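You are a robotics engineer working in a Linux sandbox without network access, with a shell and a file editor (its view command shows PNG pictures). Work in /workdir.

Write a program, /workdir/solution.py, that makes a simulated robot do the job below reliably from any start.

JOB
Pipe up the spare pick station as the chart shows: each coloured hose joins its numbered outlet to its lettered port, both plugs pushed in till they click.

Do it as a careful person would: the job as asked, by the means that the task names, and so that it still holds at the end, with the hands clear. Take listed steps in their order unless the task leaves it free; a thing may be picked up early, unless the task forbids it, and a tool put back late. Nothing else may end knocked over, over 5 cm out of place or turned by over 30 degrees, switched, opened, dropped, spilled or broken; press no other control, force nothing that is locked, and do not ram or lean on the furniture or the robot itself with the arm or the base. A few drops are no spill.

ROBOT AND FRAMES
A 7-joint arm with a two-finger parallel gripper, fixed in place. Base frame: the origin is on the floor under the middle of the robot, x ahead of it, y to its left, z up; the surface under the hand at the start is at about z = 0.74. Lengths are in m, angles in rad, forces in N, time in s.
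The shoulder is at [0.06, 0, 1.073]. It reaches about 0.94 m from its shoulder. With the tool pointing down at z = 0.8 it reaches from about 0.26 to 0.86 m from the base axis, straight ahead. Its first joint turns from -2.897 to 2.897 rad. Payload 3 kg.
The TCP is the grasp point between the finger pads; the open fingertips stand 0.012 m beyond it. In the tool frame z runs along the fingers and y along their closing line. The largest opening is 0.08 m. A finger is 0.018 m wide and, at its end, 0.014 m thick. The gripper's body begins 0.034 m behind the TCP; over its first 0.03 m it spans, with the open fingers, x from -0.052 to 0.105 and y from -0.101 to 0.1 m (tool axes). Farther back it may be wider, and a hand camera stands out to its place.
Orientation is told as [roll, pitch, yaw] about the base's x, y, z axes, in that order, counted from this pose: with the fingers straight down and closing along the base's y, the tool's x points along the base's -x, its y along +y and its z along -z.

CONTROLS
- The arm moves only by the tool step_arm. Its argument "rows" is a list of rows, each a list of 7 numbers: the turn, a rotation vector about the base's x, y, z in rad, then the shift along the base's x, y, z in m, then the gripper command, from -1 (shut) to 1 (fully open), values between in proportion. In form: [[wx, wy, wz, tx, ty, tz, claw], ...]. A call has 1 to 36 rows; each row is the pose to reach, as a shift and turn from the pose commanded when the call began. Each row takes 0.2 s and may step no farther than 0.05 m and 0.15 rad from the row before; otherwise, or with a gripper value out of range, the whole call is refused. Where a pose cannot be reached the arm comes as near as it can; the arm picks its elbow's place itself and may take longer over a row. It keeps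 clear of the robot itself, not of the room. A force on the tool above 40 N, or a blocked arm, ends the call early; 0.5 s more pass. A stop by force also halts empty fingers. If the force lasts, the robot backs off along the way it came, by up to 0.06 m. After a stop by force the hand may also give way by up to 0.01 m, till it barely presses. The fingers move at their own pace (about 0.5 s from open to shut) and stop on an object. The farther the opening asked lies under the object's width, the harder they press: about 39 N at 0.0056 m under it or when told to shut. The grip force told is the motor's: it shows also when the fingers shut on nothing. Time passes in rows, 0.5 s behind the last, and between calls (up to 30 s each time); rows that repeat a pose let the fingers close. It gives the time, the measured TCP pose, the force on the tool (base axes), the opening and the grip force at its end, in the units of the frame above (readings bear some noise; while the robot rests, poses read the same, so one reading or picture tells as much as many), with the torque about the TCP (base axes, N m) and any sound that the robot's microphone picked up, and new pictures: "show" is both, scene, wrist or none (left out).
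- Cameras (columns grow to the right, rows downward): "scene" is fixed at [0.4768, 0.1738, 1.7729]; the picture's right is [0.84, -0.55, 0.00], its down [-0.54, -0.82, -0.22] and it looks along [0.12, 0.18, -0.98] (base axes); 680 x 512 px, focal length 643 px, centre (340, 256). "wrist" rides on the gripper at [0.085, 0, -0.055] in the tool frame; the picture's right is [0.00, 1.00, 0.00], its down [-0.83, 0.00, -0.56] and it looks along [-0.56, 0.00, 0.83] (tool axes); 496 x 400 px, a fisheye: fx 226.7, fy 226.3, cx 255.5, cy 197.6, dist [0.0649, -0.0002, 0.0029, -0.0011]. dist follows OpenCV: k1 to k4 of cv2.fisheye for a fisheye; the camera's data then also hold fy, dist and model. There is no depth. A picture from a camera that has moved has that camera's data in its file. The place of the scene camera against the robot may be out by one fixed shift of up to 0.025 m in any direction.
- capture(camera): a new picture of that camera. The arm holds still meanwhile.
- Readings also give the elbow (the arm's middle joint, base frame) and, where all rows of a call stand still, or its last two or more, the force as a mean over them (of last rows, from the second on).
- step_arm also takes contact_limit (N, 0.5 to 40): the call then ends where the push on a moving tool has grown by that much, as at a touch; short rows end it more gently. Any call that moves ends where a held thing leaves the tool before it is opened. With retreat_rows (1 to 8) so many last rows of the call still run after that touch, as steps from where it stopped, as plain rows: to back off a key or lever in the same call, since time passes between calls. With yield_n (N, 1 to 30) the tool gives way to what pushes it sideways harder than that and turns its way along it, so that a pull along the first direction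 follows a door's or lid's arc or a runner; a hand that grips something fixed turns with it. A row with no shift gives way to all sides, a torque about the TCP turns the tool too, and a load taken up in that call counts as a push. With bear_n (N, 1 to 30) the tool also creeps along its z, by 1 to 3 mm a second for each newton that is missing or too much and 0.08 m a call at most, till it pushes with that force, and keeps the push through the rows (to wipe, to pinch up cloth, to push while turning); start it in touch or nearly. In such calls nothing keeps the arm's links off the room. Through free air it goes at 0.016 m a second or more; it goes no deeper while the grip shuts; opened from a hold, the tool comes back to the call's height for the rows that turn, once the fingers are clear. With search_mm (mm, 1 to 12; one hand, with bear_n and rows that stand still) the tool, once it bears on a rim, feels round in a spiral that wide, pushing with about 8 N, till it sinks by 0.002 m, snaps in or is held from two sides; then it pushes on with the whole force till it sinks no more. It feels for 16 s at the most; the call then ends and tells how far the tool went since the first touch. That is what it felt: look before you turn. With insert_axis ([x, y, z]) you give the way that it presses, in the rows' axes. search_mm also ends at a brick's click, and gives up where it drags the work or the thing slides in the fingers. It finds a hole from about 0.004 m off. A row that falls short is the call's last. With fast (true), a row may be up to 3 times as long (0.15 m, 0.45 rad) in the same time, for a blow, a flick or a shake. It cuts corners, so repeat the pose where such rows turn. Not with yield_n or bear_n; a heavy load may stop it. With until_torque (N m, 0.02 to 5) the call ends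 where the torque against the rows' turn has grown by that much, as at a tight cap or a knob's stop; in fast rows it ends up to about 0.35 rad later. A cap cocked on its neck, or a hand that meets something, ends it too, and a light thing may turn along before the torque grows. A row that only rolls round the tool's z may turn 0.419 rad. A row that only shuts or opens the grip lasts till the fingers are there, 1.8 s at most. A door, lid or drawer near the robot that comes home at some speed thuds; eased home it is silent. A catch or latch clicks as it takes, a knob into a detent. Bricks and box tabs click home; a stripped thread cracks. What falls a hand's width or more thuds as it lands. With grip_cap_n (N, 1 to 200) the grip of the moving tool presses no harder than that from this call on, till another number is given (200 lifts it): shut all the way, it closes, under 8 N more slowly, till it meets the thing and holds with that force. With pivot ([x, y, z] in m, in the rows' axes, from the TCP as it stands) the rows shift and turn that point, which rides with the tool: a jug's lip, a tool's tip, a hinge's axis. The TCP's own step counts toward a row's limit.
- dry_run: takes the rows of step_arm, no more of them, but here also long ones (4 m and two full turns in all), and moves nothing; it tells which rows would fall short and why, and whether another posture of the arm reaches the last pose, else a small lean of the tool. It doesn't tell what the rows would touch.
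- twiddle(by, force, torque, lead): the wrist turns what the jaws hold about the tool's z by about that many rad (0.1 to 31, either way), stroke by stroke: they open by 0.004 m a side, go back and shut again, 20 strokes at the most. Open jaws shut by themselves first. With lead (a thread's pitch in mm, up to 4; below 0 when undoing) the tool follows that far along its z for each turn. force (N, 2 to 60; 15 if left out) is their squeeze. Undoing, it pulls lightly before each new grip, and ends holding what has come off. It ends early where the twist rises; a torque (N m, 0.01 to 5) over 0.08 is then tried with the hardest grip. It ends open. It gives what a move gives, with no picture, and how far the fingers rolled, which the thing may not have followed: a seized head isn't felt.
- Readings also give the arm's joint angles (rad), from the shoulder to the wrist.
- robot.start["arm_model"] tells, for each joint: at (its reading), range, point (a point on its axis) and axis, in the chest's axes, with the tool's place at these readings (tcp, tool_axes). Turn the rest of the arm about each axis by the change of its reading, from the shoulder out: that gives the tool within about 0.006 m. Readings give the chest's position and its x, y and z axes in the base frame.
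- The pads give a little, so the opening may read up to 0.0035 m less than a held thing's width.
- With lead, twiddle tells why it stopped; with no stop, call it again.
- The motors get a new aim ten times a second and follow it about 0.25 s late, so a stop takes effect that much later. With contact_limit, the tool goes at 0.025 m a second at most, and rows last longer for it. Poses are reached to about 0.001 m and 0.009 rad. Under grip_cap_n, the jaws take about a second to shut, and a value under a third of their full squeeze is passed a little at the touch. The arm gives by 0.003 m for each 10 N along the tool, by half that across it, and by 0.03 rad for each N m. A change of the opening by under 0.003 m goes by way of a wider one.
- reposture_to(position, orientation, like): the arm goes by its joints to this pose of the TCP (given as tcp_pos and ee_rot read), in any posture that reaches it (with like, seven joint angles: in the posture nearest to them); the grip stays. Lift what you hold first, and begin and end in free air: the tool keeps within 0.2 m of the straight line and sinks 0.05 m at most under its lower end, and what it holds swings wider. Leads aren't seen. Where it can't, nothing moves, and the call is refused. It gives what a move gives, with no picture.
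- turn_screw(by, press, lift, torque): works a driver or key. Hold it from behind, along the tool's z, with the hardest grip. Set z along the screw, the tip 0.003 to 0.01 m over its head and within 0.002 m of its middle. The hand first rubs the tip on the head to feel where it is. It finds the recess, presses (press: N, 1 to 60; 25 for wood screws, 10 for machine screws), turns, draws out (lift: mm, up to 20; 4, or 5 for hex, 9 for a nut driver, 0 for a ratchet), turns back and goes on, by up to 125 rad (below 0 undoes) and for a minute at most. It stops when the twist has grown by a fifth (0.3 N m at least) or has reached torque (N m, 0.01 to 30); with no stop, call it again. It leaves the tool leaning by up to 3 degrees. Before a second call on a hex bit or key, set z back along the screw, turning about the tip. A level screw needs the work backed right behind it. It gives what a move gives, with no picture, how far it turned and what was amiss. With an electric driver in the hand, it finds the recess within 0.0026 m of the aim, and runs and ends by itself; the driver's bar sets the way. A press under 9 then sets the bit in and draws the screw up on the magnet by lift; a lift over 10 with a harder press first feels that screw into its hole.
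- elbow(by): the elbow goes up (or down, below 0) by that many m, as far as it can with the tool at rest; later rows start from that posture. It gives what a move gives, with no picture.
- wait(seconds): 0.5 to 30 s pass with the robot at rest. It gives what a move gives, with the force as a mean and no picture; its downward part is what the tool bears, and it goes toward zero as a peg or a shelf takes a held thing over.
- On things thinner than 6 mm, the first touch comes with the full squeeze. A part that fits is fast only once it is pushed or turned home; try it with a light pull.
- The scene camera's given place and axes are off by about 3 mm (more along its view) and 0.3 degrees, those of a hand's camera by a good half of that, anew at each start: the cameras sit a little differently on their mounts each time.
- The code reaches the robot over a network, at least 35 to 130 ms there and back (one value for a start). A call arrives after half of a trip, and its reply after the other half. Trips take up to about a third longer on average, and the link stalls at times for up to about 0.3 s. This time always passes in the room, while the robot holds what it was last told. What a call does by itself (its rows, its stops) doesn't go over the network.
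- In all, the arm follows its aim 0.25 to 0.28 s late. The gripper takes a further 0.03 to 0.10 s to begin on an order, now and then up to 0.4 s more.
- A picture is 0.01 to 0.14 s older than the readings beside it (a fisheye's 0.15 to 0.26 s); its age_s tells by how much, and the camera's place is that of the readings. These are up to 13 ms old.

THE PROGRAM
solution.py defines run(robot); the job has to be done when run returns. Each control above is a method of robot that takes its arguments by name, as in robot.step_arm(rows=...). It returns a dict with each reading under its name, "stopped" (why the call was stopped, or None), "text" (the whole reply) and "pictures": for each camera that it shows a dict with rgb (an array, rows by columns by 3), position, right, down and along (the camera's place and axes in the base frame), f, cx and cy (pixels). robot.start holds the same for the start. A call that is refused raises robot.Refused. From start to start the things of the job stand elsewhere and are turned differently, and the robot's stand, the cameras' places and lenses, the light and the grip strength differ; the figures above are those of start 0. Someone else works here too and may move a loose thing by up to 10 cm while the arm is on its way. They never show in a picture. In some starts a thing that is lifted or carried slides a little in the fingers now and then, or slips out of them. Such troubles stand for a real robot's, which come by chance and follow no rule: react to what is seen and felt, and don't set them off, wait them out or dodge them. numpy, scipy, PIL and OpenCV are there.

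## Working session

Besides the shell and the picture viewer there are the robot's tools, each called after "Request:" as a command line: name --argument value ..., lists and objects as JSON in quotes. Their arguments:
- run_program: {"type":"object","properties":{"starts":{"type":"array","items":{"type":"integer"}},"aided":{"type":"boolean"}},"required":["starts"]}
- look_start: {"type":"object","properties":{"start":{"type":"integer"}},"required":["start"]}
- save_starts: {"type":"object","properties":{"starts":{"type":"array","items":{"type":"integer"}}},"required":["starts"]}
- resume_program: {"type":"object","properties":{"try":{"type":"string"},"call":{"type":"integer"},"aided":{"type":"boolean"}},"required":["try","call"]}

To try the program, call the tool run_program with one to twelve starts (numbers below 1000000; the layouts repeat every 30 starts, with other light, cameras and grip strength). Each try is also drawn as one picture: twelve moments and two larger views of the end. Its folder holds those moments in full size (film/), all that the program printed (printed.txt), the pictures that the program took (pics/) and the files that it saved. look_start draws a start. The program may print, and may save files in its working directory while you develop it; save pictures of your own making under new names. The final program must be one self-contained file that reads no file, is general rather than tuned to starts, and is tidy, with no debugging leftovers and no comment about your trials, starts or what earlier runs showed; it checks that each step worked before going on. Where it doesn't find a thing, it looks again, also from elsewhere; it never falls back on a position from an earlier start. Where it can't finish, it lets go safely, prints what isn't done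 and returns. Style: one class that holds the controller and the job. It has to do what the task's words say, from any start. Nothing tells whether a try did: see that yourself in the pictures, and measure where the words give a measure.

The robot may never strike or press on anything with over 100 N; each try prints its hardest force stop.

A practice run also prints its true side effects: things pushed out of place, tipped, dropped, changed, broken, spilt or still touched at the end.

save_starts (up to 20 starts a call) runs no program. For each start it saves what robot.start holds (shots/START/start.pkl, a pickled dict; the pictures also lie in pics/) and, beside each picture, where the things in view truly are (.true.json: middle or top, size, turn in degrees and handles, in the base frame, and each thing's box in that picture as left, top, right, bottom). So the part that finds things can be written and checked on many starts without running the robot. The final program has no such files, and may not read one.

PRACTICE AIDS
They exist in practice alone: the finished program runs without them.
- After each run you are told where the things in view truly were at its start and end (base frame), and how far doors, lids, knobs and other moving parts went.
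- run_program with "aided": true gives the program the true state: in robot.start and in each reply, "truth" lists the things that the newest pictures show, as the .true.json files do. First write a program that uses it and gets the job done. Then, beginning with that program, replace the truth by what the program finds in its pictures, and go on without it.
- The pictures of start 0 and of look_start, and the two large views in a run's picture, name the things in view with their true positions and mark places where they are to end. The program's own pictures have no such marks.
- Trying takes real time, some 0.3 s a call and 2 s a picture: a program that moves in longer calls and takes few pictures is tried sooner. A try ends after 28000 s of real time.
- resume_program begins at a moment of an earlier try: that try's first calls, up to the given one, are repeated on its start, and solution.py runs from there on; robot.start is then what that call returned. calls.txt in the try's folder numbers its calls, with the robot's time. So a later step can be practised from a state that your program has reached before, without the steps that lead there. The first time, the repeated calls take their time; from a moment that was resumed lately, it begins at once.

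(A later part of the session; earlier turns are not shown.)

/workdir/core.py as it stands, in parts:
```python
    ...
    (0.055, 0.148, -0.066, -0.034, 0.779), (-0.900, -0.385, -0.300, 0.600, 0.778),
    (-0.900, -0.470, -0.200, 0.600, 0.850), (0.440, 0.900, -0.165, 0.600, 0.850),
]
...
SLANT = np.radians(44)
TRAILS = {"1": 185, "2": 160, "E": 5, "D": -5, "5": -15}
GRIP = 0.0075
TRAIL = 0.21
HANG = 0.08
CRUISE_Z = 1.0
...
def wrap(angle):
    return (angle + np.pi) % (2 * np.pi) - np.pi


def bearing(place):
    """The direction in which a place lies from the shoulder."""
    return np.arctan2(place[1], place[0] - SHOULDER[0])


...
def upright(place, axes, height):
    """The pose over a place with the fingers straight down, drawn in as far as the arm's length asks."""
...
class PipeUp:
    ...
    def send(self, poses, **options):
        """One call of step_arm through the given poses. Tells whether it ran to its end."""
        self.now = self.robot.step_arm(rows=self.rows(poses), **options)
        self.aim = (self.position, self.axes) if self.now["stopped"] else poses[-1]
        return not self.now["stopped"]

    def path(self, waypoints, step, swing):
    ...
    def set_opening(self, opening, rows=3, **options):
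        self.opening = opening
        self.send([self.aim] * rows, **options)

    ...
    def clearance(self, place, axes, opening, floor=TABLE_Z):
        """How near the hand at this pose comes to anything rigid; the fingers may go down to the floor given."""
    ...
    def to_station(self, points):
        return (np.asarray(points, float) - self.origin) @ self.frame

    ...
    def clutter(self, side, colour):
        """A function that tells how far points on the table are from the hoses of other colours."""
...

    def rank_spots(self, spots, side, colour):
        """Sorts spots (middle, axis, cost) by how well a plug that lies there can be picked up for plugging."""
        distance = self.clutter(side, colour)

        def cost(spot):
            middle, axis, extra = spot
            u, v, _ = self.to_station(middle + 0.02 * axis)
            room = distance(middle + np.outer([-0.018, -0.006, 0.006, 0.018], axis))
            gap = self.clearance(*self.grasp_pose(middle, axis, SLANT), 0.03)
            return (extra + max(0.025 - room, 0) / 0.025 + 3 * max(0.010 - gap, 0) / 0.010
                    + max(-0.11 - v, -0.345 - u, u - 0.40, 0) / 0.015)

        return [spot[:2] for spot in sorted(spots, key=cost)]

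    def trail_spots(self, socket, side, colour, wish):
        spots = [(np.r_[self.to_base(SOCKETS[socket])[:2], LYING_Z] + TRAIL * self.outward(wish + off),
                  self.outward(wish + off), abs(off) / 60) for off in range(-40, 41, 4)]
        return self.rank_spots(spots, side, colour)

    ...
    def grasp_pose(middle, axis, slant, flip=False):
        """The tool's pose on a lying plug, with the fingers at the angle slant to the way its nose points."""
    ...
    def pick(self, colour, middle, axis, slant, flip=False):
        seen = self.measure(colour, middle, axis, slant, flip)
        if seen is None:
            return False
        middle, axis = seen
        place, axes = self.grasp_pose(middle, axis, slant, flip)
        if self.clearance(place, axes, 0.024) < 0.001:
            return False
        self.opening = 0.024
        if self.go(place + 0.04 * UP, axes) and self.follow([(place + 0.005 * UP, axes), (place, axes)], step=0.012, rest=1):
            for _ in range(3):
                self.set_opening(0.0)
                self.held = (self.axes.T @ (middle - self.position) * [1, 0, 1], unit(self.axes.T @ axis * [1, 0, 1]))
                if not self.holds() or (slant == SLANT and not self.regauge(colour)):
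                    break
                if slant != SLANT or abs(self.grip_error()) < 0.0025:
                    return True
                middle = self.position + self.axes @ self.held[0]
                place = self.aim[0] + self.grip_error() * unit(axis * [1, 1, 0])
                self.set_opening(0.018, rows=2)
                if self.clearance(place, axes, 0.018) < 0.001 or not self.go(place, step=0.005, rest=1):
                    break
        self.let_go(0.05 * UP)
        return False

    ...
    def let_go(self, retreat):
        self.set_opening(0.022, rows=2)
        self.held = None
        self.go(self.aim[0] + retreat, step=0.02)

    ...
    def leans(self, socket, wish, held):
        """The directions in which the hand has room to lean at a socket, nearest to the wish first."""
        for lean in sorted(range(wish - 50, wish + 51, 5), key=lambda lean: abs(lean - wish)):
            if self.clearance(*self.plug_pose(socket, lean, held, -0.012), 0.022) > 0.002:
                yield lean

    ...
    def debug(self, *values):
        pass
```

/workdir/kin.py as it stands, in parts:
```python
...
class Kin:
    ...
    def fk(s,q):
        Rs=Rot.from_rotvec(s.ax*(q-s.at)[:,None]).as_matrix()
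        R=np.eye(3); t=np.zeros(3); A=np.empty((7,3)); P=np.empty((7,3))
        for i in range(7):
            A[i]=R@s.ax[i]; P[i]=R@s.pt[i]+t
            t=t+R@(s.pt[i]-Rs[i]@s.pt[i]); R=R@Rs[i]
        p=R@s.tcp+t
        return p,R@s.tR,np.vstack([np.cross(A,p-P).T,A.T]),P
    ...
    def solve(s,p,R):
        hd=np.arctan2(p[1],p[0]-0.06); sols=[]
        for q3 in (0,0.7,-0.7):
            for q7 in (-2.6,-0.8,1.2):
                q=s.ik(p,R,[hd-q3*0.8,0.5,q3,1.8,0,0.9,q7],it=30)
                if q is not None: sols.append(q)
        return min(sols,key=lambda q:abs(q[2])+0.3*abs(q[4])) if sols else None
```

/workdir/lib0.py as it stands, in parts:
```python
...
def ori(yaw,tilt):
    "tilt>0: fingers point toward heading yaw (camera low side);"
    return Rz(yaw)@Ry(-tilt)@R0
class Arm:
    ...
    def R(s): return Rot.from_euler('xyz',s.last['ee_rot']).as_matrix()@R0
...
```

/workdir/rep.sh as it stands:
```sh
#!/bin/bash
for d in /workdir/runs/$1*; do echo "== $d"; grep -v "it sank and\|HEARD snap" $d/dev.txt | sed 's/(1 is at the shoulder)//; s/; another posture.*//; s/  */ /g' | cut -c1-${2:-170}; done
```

```bash
cd /workdir && sed -n 345,520p core.py
```

```text
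        score = cv2.matchTemplate(patch, kernel, cv2.TM_CCORR)
        top = peak(score)
        if top is None or patch.min() < 1 or score.max() < 0.25 * patch.mean():
            return None
        return project(view, centre + self.frame[:, :2] @ (top - margin) * cell)

    def fit_station(self, views):
        """Fits the station's place and the hand camera's mounting error to the labels and holes seen."""
        marks = np.vstack([LABELS, HOLES])
        state = np.r_[self.origin, np.arctan2(self.frame[1, 0], self.frame[0, 0]), self.mount_error]
        for reach in (0.008, 0.004, 0.003):
            seen = []
            for view in views:
                mounted = self.remount(view, state[4:])
                pixels = {k: self.sight_mark(mounted, mark, k < len(LABELS), reach) for k, mark in enumerate(marks)}
                pixels = {k: pixel for k, pixel in pixels.items() if pixel is not None}
                if pixels:
                    seen.append((view, marks[list(pixels)], np.array(list(pixels.values()))))

            def misfit(x):
                errors = [project(self.remount(view, x[4:]), x[:3] + points @ turn([0, 0, x[3]]).T) - pixels
                          for view, points, pixels in seen]
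                return np.concatenate([*map(np.ravel, errors), 0.3 * x[4:] / 0.003, [0.3 * x[2] / 0.001]])

            fit = least_squares(misfit, state, loss="cauchy", f_scale=0.4, x_scale=0.001)
            state = fit.x
            self.origin, self.frame = state[:3], turn([0, 0, state[3]])
        self.mount_error = state[4:]
        return int((np.linalg.norm(fit.fun[:-7].reshape(-1, 2), axis=1) < 0.8).sum())

    def find_station(self):
        views = [self.view_of(picture) for picture in self.now["pictures"].values()]
        _, x, y, yaw = max(map(self.spot_station, views))
        self.origin, self.frame = np.array([x, y, 0.0]), turn([0, 0, yaw])
        ahead = np.arctan2(y, x - 0.06)
        first = self.look_at(self.to_base([0, 0, 0.77]), 0.28, ahead, -0.3)
        _, x, y, yaw = self.spot_station(first)
        self.origin, self.frame = np.array([x, y, 0.0]), turn([0, 0, yaw])
        views = [first]
        for u, distance, twist, tilt in ((0.05, 0.21, -1.2, -0.2), (0, 0.18, 0.0, 0.1), (0, 0.18, 0.8, -0.3), (0, 0.21, 2.0, 0.0)):
            views.append(self.look_at(self.to_base([u, 0, 0.77]), distance, ahead + twist, tilt))
        return self.fit_station(views)

    # ------------------------------------------------------------------- plugs

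    def spot_plugs(self, view, colour, height=LYING_Z):
        """Plugs of a colour that seem to lie at this height: (score, middle, axis toward the nose), best first."""
        cell = 0.001
        us, vs = np.arange(-0.46, 0.52, cell), np.arange(-0.22, 0.40, cell)
        points = grid(self.to_base([0, 0, height]), self.frame[:, 0], self.frame[:, 1], us, vs)
        cover = paint(sample(view, points), colour, cell).astype(np.float32)
        blobs = cv2.GaussianBlur(cover, (0, 0), 4) - cv2.GaussianBlur(cover, (0, 0), 12)
        rows, columns = np.nonzero((blobs > 0.18) & (blobs == cv2.dilate(blobs, np.ones((13, 13)))))
        angles = np.radians(np.arange(0, 360, 6.0))
        along, across = np.meshgrid(np.arange(-32, 26.0), np.arange(-13, 14.0), indexing="ij")
        cos, sin = np.cos(angles)[:, None, None], np.sin(angles)[:, None, None]
        dx, dy = (np.float32(d.reshape(len(angles), -1)) for d in (along * cos - across * sin, along * sin + across * cos))
        side = abs(across)
        body, flanks = (abs(along) <= 8) & (side <= 4), (abs(along) <= 10) & (side >= 9)
        nose, shoulders = (along >= 14) & (side <= 6), (along <= -13) & (side >= 7)
        found = []
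        for row, column in zip(rows, columns):
            seen = cv2.remap(cover, dx + np.float32(column), dy + np.float32(row), cv2.INTER_LINEAR)
            seen = seen.reshape(-1, *along.shape)
            hose = seen[:, :12, 9:18].max(2).mean(1)
            score = (0.7 * seen[:, body].mean(1) + 0.5 * np.minimum(hose, 0.6) - seen[:, flanks].mean(1)
                     - 0.7 * seen[:, nose].mean(1) - 0.5 * seen[:, shoulders].mean(1))
            k = score.argmax()
            found.append((float(score[k]), points[row, column], self.frame @ heading(angles[k])))
        return sorted((plug for plug in found if plug[0] > 0.4), key=lambda plug: -plug[0])

    @staticmethod
    def draw_plug(eye, plane, middle, axis):
        """The coloured part of a plug as seen from eye on a square patch; plane is (centre, axes, cell, half)."""
        centre, axes, cell, half = plane
        fine = 3
        canvas = np.zeros((fine * (2 * half + 1),) * 2, np.uint8)
        side = unit(np.cross(axis, axes[2]))
        angles = np.linspace(0, 2 * np.pi, 16, endpoint=False)[:, None]
        ring = np.cos(angles) * side + np.sin(angles) * np.cross(axis, side)
        level = (eye - middle) @ axis
        for part in sorted((NOSE, BODY, COLLAR), key=lambda part: -max(part[0] - level, level - part[1])):
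            rays = (np.vstack([middle + end * axis + part[2] * ring for end in part[:2]]) - eye) @ axes.T
            spots = rays[:, :2] / rays[:, 2:] * np.linalg.norm(centre - eye) / cell
            corners = np.rint(((spots + half) * fine + (fine - 1) / 2) * 16).astype(np.int32)
            cv2.fillConvexPoly(canvas, cv2.convexHull(corners), 255 * (part is BODY), cv2.LINE_8, 4)
        return cv2.resize(np.float32(canvas) / 255, (2 * half + 1,) * 2, interpolation=cv2.INTER_AREA)

    def fit_plug(self, views, colour, middle, axis, keep_height=False):
        """Fits a plug's pose to its outline in the views: middle, axis and the worst view's likeness (0 to 1)."""
        cell, half = 0.0005, 48
        steps = np.arange(-half, half + 1) * cell
        patches = []
        for view in views:
            ray = unit(middle - view["position"])
            right = unit(np.cross(view["axes"][1], ray))
            axes = np.array([right, np.cross(ray, right), ray])
            cover = np.float32(paint(sample(view, grid(middle, axes[0], axes[1], steps, steps)), colour, cell))
            patches.append((view["position"], (middle, axes, cell, half), cover))
        side = unit(np.cross(UP, axis))
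        top = np.cross(axis, side)

        def pose(x):
            x = x * ([1, 1, 0, 1, 0] if keep_height else 1)
            return middle + x[:3] * 0.001, unit(axis + 0.05 * (x[3] * side + x[4] * top))

        def compare(x, soften, masks):
            pairs = []
            for (eye, plane, cover), mask in zip(patches, masks):
                drawn = cv2.GaussianBlur(self.draw_plug(eye, plane, *pose(x)), (0, 0), np.hypot(soften, 1.2))
                pairs.append((drawn[mask], cv2.GaussianBlur(cover, (0, 0), soften)[mask]))
            return pairs

        def misfit(x, soften, masks):
            errors = [drawn * (drawn @ seen) / (drawn @ drawn + 1e-6) - seen for drawn, seen in compare(x, soften, masks)]
            return np.concatenate([*errors, 0.1 * x[2:]])

        x = np.zeros(5)
        for soften, rim in ((4.0, 27), (1.0, 13)):
            masks = [cv2.dilate(self.draw_plug(eye, plane, *pose(x)), np.ones((rim, rim))) > 0.5 for eye, plane, _ in patches]
            for _ in range(6):
                slopes = np.array([(misfit(x + d, soften, masks) - misfit(x - d, soften, masks)) / 0.8
                                   for d in 0.4 * np.eye(5)])
                change = -np.linalg.solve(slopes @ slopes.T + 0.01 * np.eye(5), slopes @ misfit(x, soften, masks))
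                x = x + np.clip(change, -3, 3)
                if abs(change).max() < 0.08:
                    break
        likeness = min(np.corrcoef(drawn, seen)[0, 1] if min(drawn.std(), seen.std()) > 0.05 else 0.0
                       for drawn, seen in compare(x, 1.0, masks))
        return *pose(x), float(likeness)

    # -------------------------------------------------------------- finding

    def outward(self, degrees):
        """The level direction at this angle in the station's frame: 0 is to the right, 90 toward the chart."""
        return self.frame @ heading(np.radians(degrees))

    def pointing(self, degrees, tilt):
        """Tool axes with the camera toward this direction of the station; a tilt above 0 lowers the camera."""
        return self.frame @ tool_axes(np.radians(degrees + 180), tilt)

    def survey(self, side):
        """A picture from above of the table to the left (-1) or right (1) of the station."""
        axes = self.pointing(90 - 90 * side, -0.45)
        place = self.to_base([0.27 * side, 0.03, TABLE_Z]) - axes @ (CAMERA_ALONG * 0.32 + CAMERA_AT)
        self.opening = 0.08
        self.straighten()
        self.follow(self.over(place, axes), rest=1)
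        self.surveys[side] = self.look()
        return self.surveys[side]

    def loose_plugs(self, side, colour):
        """The plugs of a colour that lie on one side of the station, as (middle, axis)."""
        view = self.survey(side)
        plugs = []
        for _, middle, axis in self.spot_plugs(view, colour)[:6]:
            u, v, _ = self.to_station(middle)
            if 0.15 < u * side < (0.44 if side > 0 else 0.375):
                middle, axis, likeness = self.fit_plug([view], colour, middle, axis, keep_height=True)
                if likeness > 0.84:
                    plugs.append((middle, axis))
        return plugs

    def clutter(self, side, colour):
        """A function that tells how far points on the table are from the hoses of other colours."""
        cell = 0.001
        us, vs = np.arange(-0.46, 0.52, cell), np.arange(-0.22, 0.40, cell)
        patch = sample(self.surveys[side], grid(self.to_base([0, 0, TABLE_Z + 0.003]), *self.frame.T[:2], us, vs))
        others = [other for other in (*TINTS, "black") if other != colour and other not in self.seated.values()]
        taken = sum((paint(patch, other, cell) > 0.4 for other in others), np.zeros(patch.shape[:2]))
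        room = cv2.distanceTransform(np.uint8(taken == 0), cv2.DIST_L2, 3) * cell

        def distance(points):
            columns, rows = np.rint((self.to_station(points)[:, :2] - [us[0], vs[0]]) / cell).astype(int).T
            return room[np.clip(rows, 0, len(vs) - 1), np.clip(columns, 0, len(us) - 1)].min()
```

```bash
cd /workdir && cat ex3.py; cat ex4.py; cat kin.py; cat lib0.py; ls runs; ./rep.sh 012
```

```text
from core import *
import pickle,json
C=pickle.load(open('coarse.pkl','rb'))
class R: pass
ims=[]
for s in range(30):
    r=R(); r.start=pickle.load(open(f'shots/{s}/start.pkl','rb')); a=PipeUp(r); a.origin=np.array([C[s][1][1],C[s][1][2],0]); a.frame=turn([0,0,-np.pi/4])
    T={}
    for c in ['scene','wrist']:
        for t in json.load(open(f'shots/{s}/pics/000_{c}.true.json'))['things']:
            if 'plug' in t['name']: T[tuple(t['centre'])]=t
    line='%2d '%s; im=np.full((290,420,3),110,np.uint8); px=lambda p:(int(200+p[0]*500),int(190-p[1]*500))
    cv2.rectangle(im,px((-.165,-.1)),px((.165,.105)),(70,70,70),-1); cv2.line(im,px((-.4,-.165)),px((.45,-.165)),(0,0,0)); cv2.putText(im,str(s),px((-.02,0)),0,0.7,(255,255,255),1)
    for col,bgr in dict(blue=(255,80,0),red=(0,0,255),green=(0,200,0),yellow=(0,220,255),black=(0,0,0)).items():
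        P=sorted([t for t in T.values() if t['name'].startswith(col)],key=lambda t:a.to_station(t['centre'])[1])
        line+='| '+col[:3]+' '
        if len(P)==2: cv2.line(im,px(a.to_station(P[0]['centre'])),px(a.to_station(P[1]['centre'])),bgr,1)
        for t in P:
            st=a.to_station(t['centre']); ax=heading(np.radians(t['yaw']+90))
            far=(st[1]>0.1) if len(P)==1 else t is P[1]
            if ((ax@a.frame)[1]>0)!=far: ax=-ax
            m=np.array(t['centre'])-0.0025*ax
            cv2.line(im,px(a.to_station(m-.017*ax)),px(a.to_station(m+.02*ax)),bgr,5)
            gs=a.clearance(*a.grasp_pose(m,ax,SLANT),0.02)
            gv=max(a.clearance(*a.grasp_pose(m,ax,np.radians(sl),f),0.018) for sl in (90,75,105,60,120) for f in (0,1))
            line+=('S' if gs>0.003 else 'v' if gv>0.001 else '-')+('f%2d'%(100*np.linalg.norm(m[:2]-[.06,0])) if far else 'n')+' '
        line+='   '*(2-len(P))
    print(line); ims.append(im)
cv2.imwrite('v/a.png',cv2.resize(np.vstack([np.hstack(ims[k:k+5]) for k in range(0,30,5)]),None,fx=0.75,fy=0.75,interpolation=cv2.INTER_AREA))
from core import *
import pickle,json,collections
np.set_printoptions(precision=3,suppress=True,linewidth=200)
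C=pickle.load(open('coarse.pkl','rb'))
class R: pass
D=collections.defaultdict(list); ims=[]
for s in range(30):
    r=R(); r.start=pickle.load(open(f'shots/{s}/start.pkl','rb')); a=PipeUp(r); a.origin=np.array([C[s][1][1],C[s][1][2],0]); a.frame=turn([0,0,-np.pi/4])
    T={}
    for c in ['scene','wrist']:
        for t in json.load(open(f'shots/{s}/pics/000_{c}.true.json'))['things']:
            if 'hose' not in t['name']: T[t['name']]=t
    for n,t in T.items(): D[n].append(np.r_[a.to_station(t.get('centre',t.get('top'))),t.get('size',[0,0,0]),t.get('yaw',0)])
    v=a.view_of(r.start['pictures']['wrist'])
    us=np.arange(-0.7,0.75,0.0036); vs=np.arange(0.5,-0.3,-0.0036)
    im=np.ascontiguousarray(sample(v,grid(a.origin+UP*0.76,a.frame[:,0],a.frame[:,1],us,vs))[...,::-1].clip(0,255).astype(np.uint8))
    for u in (-0.47,-0.385,0.44): c=int((u+.7)/.0036); cv2.line(im,(c,0),(c,300),(0,255,255),1)
    for w in (-0.165,0.22): c=int((.5-w)/.0036); cv2.line(im,(0,c),(500,c),(0,255,255),1)
    cv2.putText(im,str(s),(5,20),0,0.7,(0,0,255),2); ims.append(im)
for n,L in D.items():
    L=np.array(L); print(n,len(L),'min',L.min(0),'max',L.max(0))
sel=[0,3,4,7,13,16,20,21,24,26,27,29,1,2,5,6]
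cv2.imwrite('v/a.png',np.vstack([np.hstack([ims[j] for j in sel[k:k+4]]) for k in range(0,16,4)]))
import numpy as np,pickle
from lib0 import *
class Kin:
    def __init__(s,start):
        m=start['arm_model']; c=np.array(start['chest position'])
        s.at=np.array(m['at']); s.lim=np.array(m['range']); s.pt=np.array(m['point'])+c; s.ax=np.array([unit(a) for a in m['axis']])
        s.tcp=np.array(m['tcp'])+c; s.tR=Rot.from_matrix(np.array(m['tool_axes']).T).as_matrix()
    def fk(s,q):
        Rs=Rot.from_rotvec(s.ax*(q-s.at)[:,None]).as_matrix()
        R=np.eye(3); t=np.zeros(3); A=np.empty((7,3)); P=np.empty((7,3))
        for i in range(7):
            A[i]=R@s.ax[i]; P[i]=R@s.pt[i]+t
            t=t+R@(s.pt[i]-Rs[i]@s.pt[i]); R=R@Rs[i]
        p=R@s.tcp+t
        return p,R@s.tR,np.vstack([np.cross(A,p-P).T,A.T]),P
    def ik(s,p,R,q,margin=0.05,it=60):
        q=np.array(q,float); lo=s.lim[:,0]+margin; hi=s.lim[:,1]-margin; lo[3]=0.35
        for k in range(it):
            pp,RR,J,_=s.fk(q); e=np.r_[p-pp,0.3*Rot.from_matrix(R@RR.T).as_rotvec()]; J[3:]*=0.3
            if np.linalg.norm(e)<5e-4: return q
            free=np.ones(7,bool)
            for _ in range(3):
                Jf=J*free; dq=Jf.T@np.linalg.solve(Jf@Jf.T+1e-4*np.eye(6),e)
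                bad=((q<=lo)&(dq<0))|((q>=hi)&(dq>0))
                if not bad.any(): break
                free&=~bad
            q=np.clip(q+dq*min(1,0.4/(abs(dq).max()+1e-9)),lo,hi)
        return None
    def solve(s,p,R):
        hd=np.arctan2(p[1],p[0]-0.06); sols=[]
        for q3 in (0,0.7,-0.7):
            for q7 in (-2.6,-0.8,1.2):
                q=s.ik(p,R,[hd-q3*0.8,0.5,q3,1.8,0,0.9,q7],it=30)
                if q is not None: sols.append(q)
        return min(sols,key=lambda q:abs(q[2])+0.3*abs(q[4])) if sols else None
import numpy as np, cv2, pickle, os
from scipy.spatial.transform import Rotation as Rot
np.set_printoptions(precision=4,suppress=True,linewidth=200)
R0=np.diag([-1.,1,-1])
def rv(v): return Rot.from_rotvec(v).as_matrix()
def Rz(a): return rv([0,0,a])
def Ry(a): return rv([0,a,0])
def unit(v): v=np.asarray(v,float); return v/np.linalg.norm(v)
def ori(yaw,tilt):
    "tilt>0: fingers point toward heading yaw (camera low side);"
    return Rz(yaw)@Ry(-tilt)@R0
class Arm:
    def __init__(s,robot):
        s.r=robot; s.last=robot.start; s.claw=1.0; s.log=[]
    @property
    def p(s): return np.array(s.last['tcp_pos'])
    @property
    def R(s): return Rot.from_euler('xyz',s.last['ee_rot']).as_matrix()@R0
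    def step(s,rows,**k):
        s.last=s.r.step_arm(rows=[[float(x) for x in r] for r in rows],**k)
        if s.last['stopped']: print('STOP',s.last['stopped'])
        return s.last
    def move(s,p,R=None,claw=None,v=0.045,w=0.14,hold=0,**k):
        if claw is not None: s.claw=claw
        if R is None: R=s.R
        while True:
            d=np.array(p)-s.p; r=Rot.from_matrix(R@s.R.T).as_rotvec()
            n=max(1,int(np.ceil(max(np.linalg.norm(d)/v,np.linalg.norm(r)/w))))
            m=min(n,36-hold)
            rows=[[*(r*i/n),*(d*i/n),s.claw] for i in range(1,m+1)]
            rows+=[rows[-1]]*hold
            o=s.step(rows,**k)
            if m==n or o['stopped']: return o
    def grip(s,claw,n=3,**k):
        s.claw=claw; return s.step([[0,0,0,0,0,0,claw]]*n,**k)
    def snap(s,cam,tag=''):
        o=s.r.capture(camera=cam); pic=dict(o['pictures'][cam]); pic['p']=s.p; pic['R']=s.R; pic['tag']=tag; pic['cam']=cam; pic['truth']=o.get('truth')
        s.log.append(pic); return pic
    def save(s,name): pickle.dump(s.log,open(name,'wb'))
    def st(s,t=''):
        o=s.last; print(t,o['time_s'],o['tcp_pos'],o['ee_rot'],'F',o['ft_force'],'T',o['torque'],'w',o['gripper_width'],o['grasp_force'],'q',o['joint angles'])
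003_start27
004_start27
005_start21
006_start0
006_start12
006_start16
007_start21
008_start21
009_start21
010_start21
011_start21
012_start21
== /workdir/runs/012_start21
 15.8 86 [0.5111 0.2571 0.0002] [ 0.0023 -0.0002 0.0022 0.0014 -0.0045 0.0006]
 25.5 plugs blue (([-0.1964 0.1751 0.746 ] [-0.0384 0.9993 0. ]) ([-0.1909 -0.1048 0.746 ] [ 0.0219 -0.9998 0. ]))
 25.5 gap -0.0144 ([-0.2874 0.0171 0.7458] [-0.9877 -0.1564 0. ])
 25.5 gap 0.0058 ([-0.2874 0.0171 0.7458] [-0.9877 -0.1564 0. ])
 40.6 measure blue | err [1.5 0.3 0.2] yaw -0.3 z 0.7462 pitch 0.0 lk 0.97 | err [1.5 0.3 0.4] yaw -0.3 z 0.7464 pitch -1.7 lk 0.97
 43.0 SHORT 0.0167 0.0022 [ 0.99 0.89 -0.11 2.04 0.02 -0.58 -3.02]
 44.4 SHORT 0.0167 0.0039 [ 0.99 0.89 -0.12 2.04 0.02 -0.58 -3.02]
 45.5 SHORT 0.0167 0.0039 [ 0.99 0.89 -0.12 2.04 0.02 -0.58 -3.02]
 46.8 SHORT 0.0176 0.0039 [ 1. 0.75 -0.13 2.11 -0. -0.51 -3.01]
 48.7 SHORT 0.0178 0.0039 [ 1.18 0.2 -0.3 2.21 0.06 -0.06 -3.12]
 61.4 plugs blue (([-0.1956 0.1752 0.746 ] [-0.0461 0.9989 0. ]) ([-0.1902 -0.1049 0.746 ] [ 0.0244 -0.9997 0. ]))
 61.4 gap -0.0146 ([-0.2892 0.0317 0.7458] [-0.9962 -0.0872 0. ])
 61.4 gap 0.0060 ([-0.2892 0.0317 0.7458] [-0.9962 -0.0872 0. ])
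 76.0 measure blue | err [1.6 0.7 0.2] yaw 0.1 z 0.7462 pitch 0.0 lk 0.96 | err [ 1.2 0.7 -1.5] yaw -0.0 z 0.7445 pitch -0.1 lk 0.98
 78.3 SHORT 0.0148 0.0044 [ 1. 0.9 -0.13 2.03 -0. -0.58 -3. ]
 79.7 SHORT 0.0147 0.0035 [ 1. 0.9 -0.13 2.03 -0. -0.58 -3. ]
 80.9 SHORT 0.0147 0.0035 [ 1. 0.9 -0.13 2.03 -0. -0.58 -3. ]
 82.0 SHORT 0.0128 0.0044 [ 1.01 0.76 -0.15 2.1 -0.02 -0.52 -2.99]
 84.1 SHORT 0.0136 0.0035 [ 1.13 0.21 -0.26 2.21 -0.02 -0.07 -3.05]
 96.8 plugs blue (([-0.1955 0.1748 0.746 ] [-0.0425 0.9991 0. ]) ([-0.1902 -0.1047 0.746 ] [ 0.007 -1. 0. ]))
 96.8 gap -0.0139 ([-0.2892 0.0317 0.7458] [-0.9962 -0.0872 0. ])
 96.8 gap 0.0057 ([-0.2892 0.0317 0.7458] [-0.9962 -0.0872 0. ])
 111.6 measure blue | err [1.5 0.6 0.2] yaw -0.1 z 0.7462 pitch 0.0 lk 0.96 | err [ 1. 0.6 -1.8] yaw -0.2 z 0.7442 pitch -0.8 lk 0.98
 113.9 SHORT 0.0133 0.0015 [ 1.03 0.9 -0.17 2.03 -0.03 -0.58 -2.95]
 115.2 SHORT 0.0134 0.0015 [ 1.03 0.9 -0.17 2.03 -0.03 -0.58 -2.95]
 116.4 SHORT 0.0134 0.0015 [ 1.03 0.9 -0.17 2.03 -0.03 -0.58 -2.95]
 117.6 SHORT 0.0129 0.0024 [ 1.04 0.77 -0.19 2.11 -0.05 -0.52 -2.94]
```

View /workdir/start0/pics/000_scene.png

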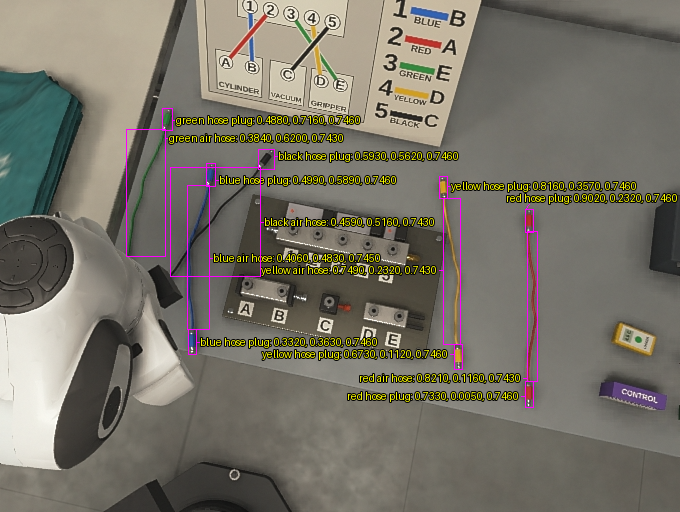

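```bash
cd /workdir && cat ex2.py; python - <<'E'
import json,pickle,numpy as np
from core import *
np.set_printoptions(precision=3,suppress=True,linewidth=200)
C=pickle.load(open('coarse.pkl','rb'))
print(json.load(open('shots/0/pics/000_scene.true.json')).keys())
for t in json.load(open('shots/21/pics/000_scene.true.json'))['things']: print({k:v for k,v in t.items() if k!='box'})
for s in range(30):
    o=np.array([C[s][1][1],C[s][1][2],0]); print(s,round(np.linalg.norm(o[:2]-[.06,0]),2),round(np.degrees(bearing(o))),end=' | ')
E
```

```text
from kin import *
C=pickle.load(open('coarse.pkl','rb')); P=Rz(-np.pi/4)
K=Kin(pickle.load(open('shots/0/start.pkl','rb')))
# q7,q5,q6 with elbow plain (q3=0) for insertion pose vs lean
def ik3(p,R,q):
    q=np.array(q,float)
    for k in range(200):
        pp,RR,J,_=K.fk(q); e=np.r_[p-pp,0.3*Rot.from_matrix(R@RR.T).as_rotvec()]; J[3:]*=0.3; J[:,2]=0
        if np.linalg.norm(e)<5e-4: return q
        dq=J.T@np.linalg.solve(J@J.T+1e-4*np.eye(6),e); q=q+dq*min(1,0.3/abs(dq).max())
    return None
for s in (0,21,12):
    o=np.array([C[s][1][1],C[s][1][2],0])
    for n,(u,v) in dict(o1=(-.08,.05),o5=(.08,.05),A=(-.13,-.05),E=(.11,-.05)).items():
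        line='%2d %2s '%(s,n)
        for az in (list(range(0,181,15)) if v>0 else range(225,346,15)):
            a=np.radians(az-45); R=ori(a+np.pi,np.radians(44)); p=o+P@[u,v,0.82]
            hd=np.arctan2(p[1],p[0]-.06)
            q=ik3(p,R,[hd,.5,0,1.8,0,.9,(hd-a-np.pi+np.pi)%(2*np.pi)-np.pi])
            if q is not None and q[5]<0: q=q+[0,0,0,0,np.pi,-2*q[5],np.pi]
            line+='%d:'%az+('--- ' if q is None else '%.1f/%.1f/%.1f '%((q[4]+np.pi)%(2*np.pi)-np.pi,q[5],(q[6]+3.9)%(2*np.pi)-3.9))
        print(line)
dict_keys(['time_s', 'things'])
{'name': 'blue air hose', 'centre': [0.396, 0.422, 0.743], 'corners': [[0.314, 0.33, 0.745], [0.314, 0.33, 0.745], [0.485, 0.507, 0.745], [0.485, 0.507, 0.745]], 'top_z': 0.745}
{'name': 'blue hose plug', 'centre': [0.498, 0.52, 0.746], 'size': [0.012, 0.012, 0.039], 'yaw': -43.0, 'tilt': 90, 'foot_top_z': [0.738, 0.753]}
{'name': 'blue hose plug', 'centre': [0.302, 0.316, 0.746], 'size': [0.012, 0.012, 0.039], 'yaw': -43.0, 'tilt': 90, 'foot_top_z': [0.738, 0.753]}
{'name': 'red air hose', 'centre': [0.794, 0.11, 0.743], 'corners': [[0.683, 0.057, 0.745], [0.9, 0.173, 0.745], [0.9, 0.173, 0.745], [0.683, 0.057, 0.745]], 'top_z': 0.745}
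{'name': 'red hose plug', 'centre': [0.916, 0.182, 0.746], 'size': [0.012, 0.012, 0.039], 'yaw': -62.0, 'tilt': 90, 'foot_top_z': [0.738, 0.753]}
{'name': 'red hose plug', 'centre': [0.667, 0.048, 0.746], 'size': [0.012, 0.012, 0.039], 'yaw': -62.0, 'tilt': 90, 'foot_top_z': [0.738, 0.753]}
{'name': 'green air hose', 'centre': [0.453, 0.492, 0.744], 'corners': [[0.383, 0.392, 0.746], [0.383, 0.392, 0.746], [0.536, 0.583, 0.745], [0.536, 0.583, 0.745]], 'top_z': 0.746}
{'name': 'green hose plug', 'centre': [0.548, 0.597, 0.746], 'size': [0.012, 0.012, 0.039], 'yaw': -41.0, 'tilt': 90, 'foot_top_z': [0.738, 0.753]}
{'name': 'green hose plug', 'centre': [0.373, 0.377, 0.746], 'size': [0.012, 0.012, 0.039], 'yaw': -33.0, 'tilt': 88, 'foot_top_z': [0.737, 0.754]}
{'name': 'yellow air hose', 'centre': [0.688, 0.128, 0.743], 'corners': [[0.616, 0.028, 0.745], [0.616, 0.028, 0.745], [0.753, 0.233, 0.745], [0.753, 0.233, 0.745]], 'top_z': 0.745}
{'name': 'yellow hose plug', 'centre': [0.763, 0.248, 0.746], 'size': [0.012, 0.012, 0.039], 'yaw': -34.0, 'tilt': 90, 'foot_top_z': [0.738, 0.753]}
{'name': 'yellow hose plug', 'centre': [0.606, 0.013, 0.746], 'size': [0.012, 0.012, 0.039], 'yaw': -34.0, 'tilt': 90, 'foot_top_z': [0.738, 0.753]}
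{'name': 'black air hose', 'centre': [0.412, 0.516, 0.743], 'corners': [[0.332, 0.422, 0.745], [0.332, 0.422, 0.745], [0.499, 0.603, 0.745], [0.499, 0.603, 0.745]], 'top_z': 0.745}
{'name': 'black hose plug', 'centre': [0.512, 0.617, 0.746], 'size': [0.012, 0.012, 0.039], 'yaw': -43.0, 'tilt': 90, 'foot_top_z': [0.738, 0.753]}
{'name': 'black hose plug', 'centre': [0.319, 0.409, 0.746], 'size': [0.012, 0.012, 0.039], 'yaw': -43.0, 'tilt': 90, 'foot_top_z': [0.738, 0.753]}
0 0.61 32 | 1 0.61 37 | 2 0.46 34 | 3 0.55 36 | 4 0.5 40 | 5 0.42 25 | 6 0.51 30 | 7 0.49 22 | 8 0.44 20 | 9 0.42 26 | 10 0.45 40 | 11 0.47 28 | 12 0.41 33 | 13 0.56 31 | 14 0.56 35 | 15 0.57 31 | 16 0.42 26 | 17 0.42 27 | 18 0.45 40 | 19 0.42 26 | 20 0.49 22 | 21 0.52 29 | 22 0.42 26 | 23 0.46 34 | 24 0.41 33 | 25 0.5 40 | 26 0.55 36 | 27 0.55 36 | 28 0.51 35 | 29 0.55 36 | 
```

```bash
cd /workdir && cat > ex5.py <<'E'
from kin import *
import core
K=Kin(pickle.load(open('shots/0/start.pkl','rb')))
def ik3(p,R,q):
    q=np.array(q,float)
    for k in range(40):
        pp,RR,J,_=K.fk(q); e=np.r_[p-pp,0.3*Rot.from_matrix(R@RR.T).as_rotvec()]; J[3:]*=0.3; J[:,2]=0
        if np.linalg.norm(e)<1e-3: return q
        dq=J.T@np.linalg.solve(J@J.T+1e-4*np.eye(6),e); q=q+dq*min(1,0.3/abs(dq).max())
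    return None
for r in np.arange(0.30,0.86,0.05):
    line='%.2f '%r
    for nu in (-100,-80,-65,-50,-35,-20,0,20,35,50,65,80,130,180,205):
        a=np.radians(nu); p0,R0_=core.upright(np.array([.06+r,0,1.]),ori(a,0),1.0)
        q=ik3(p0,R0_,[0,.2,0,2,0,.9,-a])
        for k in np.linspace(0,1,9):
            if q is not None: q=ik3(p0+k*(np.array([.06+r,0,.93])-p0),ori(a,k*np.radians(46)),q)
        for z in np.linspace(.93,.755,5):
            if q is not None: q=ik3(np.array([.06+r,0,z]),ori(a,np.radians(46)),q)
        if q is None: line+='     ---      '
        else:
            bad=(q<K.lim[:,0]+.05)|(q>K.lim[:,1]-.05)
            line+='%4.1f/%4.1f/%4.1f%s'%(q[4],q[5],q[6],'*' if bad.any() else '')+' '
    print(line)
print(K.lim)
E
python ex5.py
```

```text
0.30 -1.0/ 0.9/ 3.0* -1.4/ 0.8/ 3.1* -1.7/ 0.8/ 3.1* -2.0/ 0.8/ 3.2* -2.3/ 0.8/ 3.2* -2.7/ 0.9/ 3.2* -0.0/-1.6/-0.0*  2.7/ 0.9/-3.2  2.3/ 0.8/-3.2  2.0/ 0.8/-3.2  1.7/ 0.8/-3.1  1.4/ 0.8/-3.1  0.6/ 0.9/-3.0 -0.0/ 1.0/-3.1 -0.3/ 1.0/-3.2 
0.35 -1.0/ 0.9/ 2.9* -1.4/ 0.8/ 3.0* -1.7/ 0.8/ 3.0* -2.0/ 0.8/ 3.1* -2.3/ 0.8/ 3.1* -2.7/ 0.8/ 3.1* -0.0/-1.4/-0.0*  2.7/ 0.8/-3.1  2.3/ 0.8/-3.1  2.0/ 0.8/-3.1  1.7/ 0.8/-3.0  1.4/ 0.8/-3.0  0.6/ 1.0/-3.0 -0.0/ 1.1/-3.1 -0.3/ 1.1/-3.3 
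0.40 -1.0/ 0.9/ 2.8* -1.3/ 0.8/ 2.9* -1.6/ 0.8/ 2.9* -2.0/ 0.7/ 3.0* -2.3/ 0.7/ 3.0* -2.7/ 0.7/ 3.1* -0.0/-1.3/-0.0*  2.7/ 0.7/-3.1  2.3/ 0.7/-3.0  2.0/ 0.7/-3.0  1.6/ 0.8/-2.9  1.3/ 0.8/-2.9  0.5/ 1.1/-2.9 -0.0/ 1.2/-3.1 -0.3/ 1.2/-3.3 
0.45 -0.9/ 1.0/ 2.8* -1.3/ 0.8/ 2.8* -1.6/ 0.8/ 2.8* -1.9/ 0.7/ 2.9* -2.3/ 0.7/ 2.9* -2.6/ 0.6/ 3.0* -0.0/-1.1/-0.0*  2.6/ 0.6/-3.0  2.3/ 0.7/-2.9  1.9/ 0.7/-2.9  1.6/ 0.8/-2.8  1.3/ 0.8/-2.8  0.5/ 1.2/-2.8 -0.0/ 1.3/-3.1 -0.3/ 1.3/-3.3 
0.50 -0.9/ 1.0/ 2.7* -1.2/ 0.9/ 2.7* -1.5/ 0.8/ 2.7* -1.9/ 0.7/ 2.8* -2.2/ 0.6/ 2.8* -2.6/ 0.6/ 2.9* -0.0/-1.0/-0.0*  2.6/ 0.6/-2.9  2.2/ 0.6/-2.8  1.9/ 0.7/-2.8  1.5/ 0.8/-2.7  1.2/ 0.9/-2.7  0.5/ 1.2/-2.8 -0.0/ 1.4/-3.1 -0.2/ 1.4/-3.3 
0.55 -0.9/ 1.1/ 2.6* -1.2/ 0.9/ 2.6* -1.5/ 0.8/ 2.6* -1.8/ 0.7/ 2.6* -2.2/ 0.6/ 2.7* -2.5/ 0.5/ 2.9* -0.0/-0.9/ 0.0*  2.5/ 0.5/-2.9  2.2/ 0.6/-2.7  1.8/ 0.7/-2.6  1.5/ 0.8/-2.6  1.2/ 0.9/-2.6  0.5/ 1.3/-2.7 -0.0/ 1.6/-3.1 -0.2/ 1.5/-3.4 
0.60 -0.8/ 1.1/ 2.5* -1.1/ 0.9/ 2.5* -1.4/ 0.8/ 2.5* -1.7/ 0.6/ 2.5* -2.1/ 0.5/ 2.6* -2.5/ 0.4/ 2.8* -0.0/-0.8/ 0.0*  2.5/ 0.4/-2.8  2.1/ 0.5/-2.6  1.7/ 0.6/-2.5  1.4/ 0.8/-2.5  1.1/ 0.9/-2.5  0.5/ 1.4/-2.7 -0.0/ 1.8/-3.1 -0.2/ 1.7/-3.4 
0.65 -0.8/ 1.2/ 2.4* -1.1/ 1.0/ 2.4* -1.3/ 0.8/ 2.4* -1.6/ 0.6/ 2.4* -2.0/ 0.5/ 2.5* -2.4/ 0.3/ 2.6* -0.0/-0.6/ 0.0*  2.4/ 0.3/-2.6  2.0/ 0.5/-2.5  1.6/ 0.6/-2.4  1.3/ 0.8/-2.4  1.1/ 1.0/-2.4  0.5/ 1.6/-2.6      ---           ---      
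0.70 -0.8/ 1.3/ 2.3* -1.0/ 1.0/ 2.3* -1.2/ 0.8/ 2.2* -1.5/ 0.6/ 2.3* -1.8/ 0.4/ 2.3* -2.2/ 0.3/ 2.4* -0.0/-0.5/ 0.0*  2.2/ 0.3/-2.4  1.8/ 0.4/-2.3  1.5/ 0.6/-2.3  1.2/ 0.8/-2.2  1.0/ 1.0/-2.3      ---           ---           ---      
0.75      ---      -1.0/ 1.1/ 2.1* -1.2/ 0.8/ 2.1* -1.4/ 0.6/ 2.1* -1.6/ 0.4/ 2.1* -1.9/ 0.2/ 2.2* -0.0/-0.4/ 0.0  1.9/ 0.2/-2.2  1.6/ 0.4/-2.1  1.4/ 0.6/-2.1  1.2/ 0.8/-2.1  1.0/ 1.1/-2.1      ---           ---           ---      
0.80      ---           ---      -1.0/ 0.9/ 1.9 -1.2/ 0.7/ 1.9 -1.4/ 0.4/ 1.9 -1.6/ 0.2/ 1.8 -0.0/-0.3/ 0.0  1.6/ 0.2/-1.8  1.4/ 0.4/-1.9  1.2/ 0.7/-1.9  1.0/ 0.9/-1.9      ---           ---           ---           ---      
0.85      ---           ---           ---      -1.0/ 0.8/ 1.7 -1.2/ 0.5/ 1.6 -1.2/ 0.2/ 1.4  0.0/-0.1/-0.0  1.2/ 0.2/-1.4  1.2/ 0.5/-1.6  1.0/ 0.8/-1.7      ---           ---           ---           ---           ---      
[[-2.8623  2.8623]
 [-1.7279  1.7279]
 [-2.8623  2.8623]
 [ 0.1047  3.0369]
 [-2.8623  2.8623]
 [-0.576   3.1241]
 [-3.6477  2.0769]]
```

```bash
cd /workdir && cp core.py core_v1.py && python - <<'E'
import re
s=open('core.py').read()
def rep(a,b,n=1):
    global s
    assert s.count(a)>=1,a
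    s=s.replace(a,b) if n==0 else s.replace(a,b,n)
rep('(0.440, 0.900, -0.165, 0.600, 0.850),','(0.440, 0.900, -0.165, 0.000, 0.792),\n    (0.460, 0.900, 0.000, 0.600, 0.850),')
rep('GRIP = 0.0075\n','GRIP = 0.0075\nAJAR = 0.019\n')
rep('''        self.aim = (self.position, self.axes) if self.now["stopped"] else poses[-1]
        return not self.now["stopped"]
''','''        arrived = not self.now["stopped"] and np.linalg.norm(self.position - poses[-1][0]) < 0.005
        self.aim = poses[-1] if arrived else (self.position, self.axes)
        return arrived
''')
a=s.index('    def rank_spots('); b=s.index('    def trail_spots(')
s=s[:a]+'''    def awkwardness(self, middle, axis, distance):
        """How hard it is to take a plug that lies so at a slant: 0 is easy, and from 1 on it is not to be tried."""
        place, axes = self.grasp_pose(middle, axis, SLANT)
        away = abs(wrap(np.arctan2(axis[1], axis[0]) - bearing(middle)))
        return max(np.interp(self.clearance(place, axes, AJAR), [-0.1, 0.003, 0.012], [10, 1, 0]),
                   np.interp(np.degrees(away), [0, 38, 55], [3, 1, 0]),
                   np.interp(distance(self.footprint(place, axes)), [0, 0.001, 0.012], [1.5, 0.8, 0]))

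    @staticmethod
    def footprint(place, axes):
        """Points under the tips of the fingers as they stand ajar."""
        tips = [(x, side * (AJAR / 2 + y), 0.012) for x in (-0.008, 0, 0.008) for y in (-0.003, 0.002, 0.007, 0.012) for side in (-1, 1)]
        return place + np.array(tips) @ axes.T

    def rank_spots(self, spots, side, colour):
        """Sorts spots (middle, axis, cost) by how well a plug that lies there can be picked up for plugging."""
        distance = self.clutter(side, colour)

        def cost(spot):
            middle, axis, extra = spot
            u, v, _ = self.to_station(middle + 0.02 * axis)
            room = distance(middle + np.outer([-0.018, -0.006, 0.006, 0.018], axis))
            return (extra + max(0.02 - room, 0) / 0.02 + 2 * self.awkwardness(middle, axis, distance)
                    + max(-0.12 - v, -0.345 - u, u - 0.40, 0) / 0.015)

        return [spot[:2] for spot in sorted(spots, key=cost)]

'''+s[b:]
rep('0.024','AJAR',0)
rep('self.set_opening(0.018, rows=2)','self.set_opening(AJAR, rows=2)')
rep('self.clearance(place, axes, 0.018)','self.clearance(place, axes, AJAR)')
rep('self.set_opening(0.022, rows=2)','self.set_opening(AJAR, rows=2)')
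rep('held, -0.012), 0.022)','held, -0.012), AJAR)')
rep('''            self.debug("gap", self.clearance(*start, AJAR), spot and (self.to_station(spot[0]), spot[1] @ self.frame))
            if self.clearance(*start, AJAR) > 0.003 and self''','''            awkward = self.awkwardness(middle, axis, self.clutter(side, colour))
            self.debug("gap", self.clearance(*start, AJAR), awkward, spot and (self.to_station(spot[0]), spot[1] @ self.frame))
            if awkward < 1 and self''')
open('core.py','w').write(s)
E
grep -n "AJAR" core.py | wc -l
```

```text
13
```

Request:
run_program --starts '[21]' --aided true

```text
start 21: the program ran to its end; ended at 246 s after 146 calls; force stops 0; side effects: none; picture: runs/013_start21/film.png
truly, at the start (base frame, m): blue air hose middle [0.396, 0.422, 0.743]; blue hose plug middle [0.498, 0.52, 0.746], turned -43.0 degrees; blue hose plug middle [0.302, 0.316, 0.746], turned -43.0 degrees; red air hose middle [0.794, 0.11, 0.743]; red hose plug middle [0.916, 0.182, 0.746], turned -62.0 degrees; red hose plug middle [0.667, 0.048, 0.746], turned -62.0 degrees; green air hose middle [0.453, 0.492, 0.744]; green hose plug middle [0.548, 0.597, 0.746], turned -41.0 degrees; green hose plug middle [0.373, 0.377, 0.746], turned -33.0 degrees; yellow air hose middle [0.688, 0.128, 0.743]; yellow hose plug middle [0.763, 0.248, 0.746], turned -34.0 degrees; yellow hose plug middle [0.606, 0.013, 0.746], turned -34.0 degrees; black air hose middle [0.412, 0.516, 0.743]; black hose plug middle [0.512, 0.617, 0.746], turned -43.0 degrees; black hose plug middle [0.319, 0.409, 0.746], turned -43.0 degrees
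truly, at the end (base frame, m): blue air hose middle [0.442, 0.309, 0.879]; blue hose plug middle [0.423, 0.274, 0.806], turned -156.0 degrees; blue hose plug middle [0.489, 0.348, 0.808], turned 113.0 degrees; red air hose middle [0.436, 0.39, 0.796]; red hose plug middle [0.344, 0.445, 0.759], turned -3.0 degrees; red hose plug middle [0.518, 0.321, 0.81], turned 104.0 degrees; green air hose middle [0.405, 0.488, 0.743]; green hose plug middle [0.504, 0.581, 0.746], turned -58.0 degrees; green hose plug middle [0.361, 0.36, 0.746], turned -8.0 degrees; yellow air hose middle [0.688, 0.128, 0.743]; yellow hose plug middle [0.763, 0.248, 0.746], turned -34.0 degrees; yellow hose plug middle [0.606, 0.013, 0.746], turned -34.0 degrees; black air hose middle [0.406, 0.518, 0.743]; black hose plug middle [0.509, 0.614, 0.746], turned -47.0 degrees; black hose plug middle [0.318, 0.408, 0.746], turned -38.0 degrees; folded teal t-shirt middle [0.115, 0.748, 0.788], turned -45.0 degrees
```

```bash
cd /workdir && ./rep.sh 013
```

```text
== /workdir/runs/013_start21
 15.9 87 [0.5111 0.2571 0.0004] [ 0.0022 0.0001 0.0019 0.0001 -0.0048 0.0006]
 25.8 plugs blue (([-0.1963 0.1752 0.746 ] [-0.0366 0.9993 0. ]) ([-0.1908 -0.1043 0.746 ] [ 0.0194 -0.9998 0. ]))
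 25.8 gap -0.0147 2.5440 ([-0.2892 0.0317 0.7456] [-0.9962 -0.0872 0. ])
 25.8 gap 0.0056 2.8445 ([-0.2892 0.0317 0.7456] [-0.9962 -0.0872 0. ])
 25.8 shift [-0.26 -0.0743 0.753 ] 90.0000 False
 33.8 measure blue | err [ 2.1 -0.9 0.4] yaw 0.2 z 0.7464 pitch 0.0 lk 0.96 | err [ 1.8 -0.9 -0. ] yaw 0.2 z 0.7459 pitch 1.2 lk 0.96
 49.0 plugs blue (([-0.1827 0.1904 0.746 ] [0.0651 0.9979 0. ]) ([-0.2611 -0.0742 0.746 ] [-0.1255 -0.9921 0. ]))
 49.0 gap 0.0082 0.5255 ([-0.2892 0.0317 0.7456] [-0.9962 -0.0872 0. ])
 57.9 measure blue | err [ 1.3 -0.2 0.4] yaw -0.4 z 0.7464 pitch 0.0 lk 0.97 | err [ 1.1 -0.2 -0.2] yaw -0.4 z 0.7459 pitch -3.1 lk 0.97
 61.9 gauge blue -0.0006 0.6608 true shift [-1.3 0. 0.4] w 0.0101
 61.9 lean 45 1.0000
 73.2 carry 3 [-0.229 0.037 1.019] ([-0.313 -0.01 0.81 ])
 75.0 carry 4 [-0.229 0.037 0.919] ([-0.293 -0.015 0.755])
 79.2 carry 6 [-0.073 0.057 0.874] ([-0.259 -0.017 0.752])
 79.2 gauge blue -0.0006 0.4132 true shift [-0.8 -0.4 -0.5] w 0.0101
 87.0 insert 1 snap 0.0121
 100.7 plugs blue (([-0.2827 -0.0291 0.746 ] [-0.991 -0.1337 0. ]))
 100.7 gap 0.0104 0.7037 None
 104.2 measure blue | err [ 2. 0.2 -1.6] yaw -13.9 z 0.7464 pitch 0.0 lk 0.90 | err [1.5 0.2 0.9] yaw -14.3 z 0.7496 pitch -17.3 lk 0.97
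 108.6 gauge blue -0.0001 0.7988 true shift [-1.2 -0. 1.3] w 0.0108
 108.6 lean 300 1.0000
 118.7 carry 3 [-0.07 -0.059 0.872] ([-0.08 0.05 0.808])
 118.7 gauge blue -0.0014 0.4445 true shift [-0.8 -0.1 0.6] w 0.0107
 125.2 insert B snap 0.0172
 135.3 plugs red (([0.3381 0.2333 0.746 ] [0.2832 0.9591 0. ]) ([ 0.2586 -0.0347 0.746 ] [-0.2915 -0.9566 0. ]))
 135.3 gap 0.0104 0.6041 ([-0.2181 0.1613 0.7456] [-0.848 0.5299 0. ])
 145.1 measure red | err [ 1.3 -0.5 0.4] yaw 0.6 z 0.7464 pitch 0.0 lk 0.98 | err [ 1.1 -0.5 -0. ] yaw 0.5 z 0.7461 pitch -3.7 lk 0.98
 149.6 gauge red -0.0009 0.8619 true shift [-1.8 0.1 0.4] w 0.0104
 149.6 dry 14 row 10 (row 10: the arm is stretched; short by 0.011 m and 0.052 rad
 149.6 lean 45 0.7000
 163.2 carry 3 [-0.127 0.108 1.02 ] ([-0.189 0.084 0.811])
 165.1 carry 4 [-0.128 0.108 0.919] ([-0.204 0.079 0.756])
 168.9 carry 6 [-0.034 0.057 0.874] ([-0.223 0.084 0.752])
 168.9 gauge red -0.0006 0.3948 true shift [-0.4 -0.1 1.1] w 0.0104
 174.1 insert 2 snap 0.0119
 187.6 plugs red (([-0.2394 0.0898 0.746 ] [-0.8641 0.5033 0. ]))
 187.6 gap 0.0006 1.5000 None
 187.6 shift [-0.2318 0.1354 0.7526] 90.0000 False
 204.2 measure red | err [-2.3 -1.6 -5.6] yaw -12.6 z 0.7464 pitch 0.0 lk 0.40 | err [ 1.1 -0.3 -0.2] yaw -22.7 z 0.7533 pitch -34.2 lk 0.96
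 214.6 SHORT 0.0088 0.0373 [ 0.59 0.63 0.33 2.09 0.33 0.31 -1.4 ]
 216.4 SHORT 0.0030 0.0291 [ 0.65 0.77 0.27 1.92 0.29 0.34 -1.35]
 219.4 SHORT 0.0115 0.0332 [ 0.63 0.76 0.28 1.93 0.29 0.34 -1.36]
 220.8 SHORT 0.0190 0.0081 [ 0.65 0.59 0.28 1.98 0.28 0.44 -1.28]
 228.8 plugs red (([-0.2457 0.0115 0.746 ] [-0.7278 0.6858 0. ]))
 228.8 gap 0.0006 1.5000 None
 228.8 shift [-0.2318 0.1354 0.7526] 90.0000 True
 238.1 measure red | err [ 6.1 -1.3 -12.6] yaw 4.2 z 0.7464 pitch 0.0 lk 0.10 | err [ 1.4 0.7 -0.2] yaw 9.0 z 0.7572 pitch 40.7 lk 0.97
 245.5 plugs red ()
```

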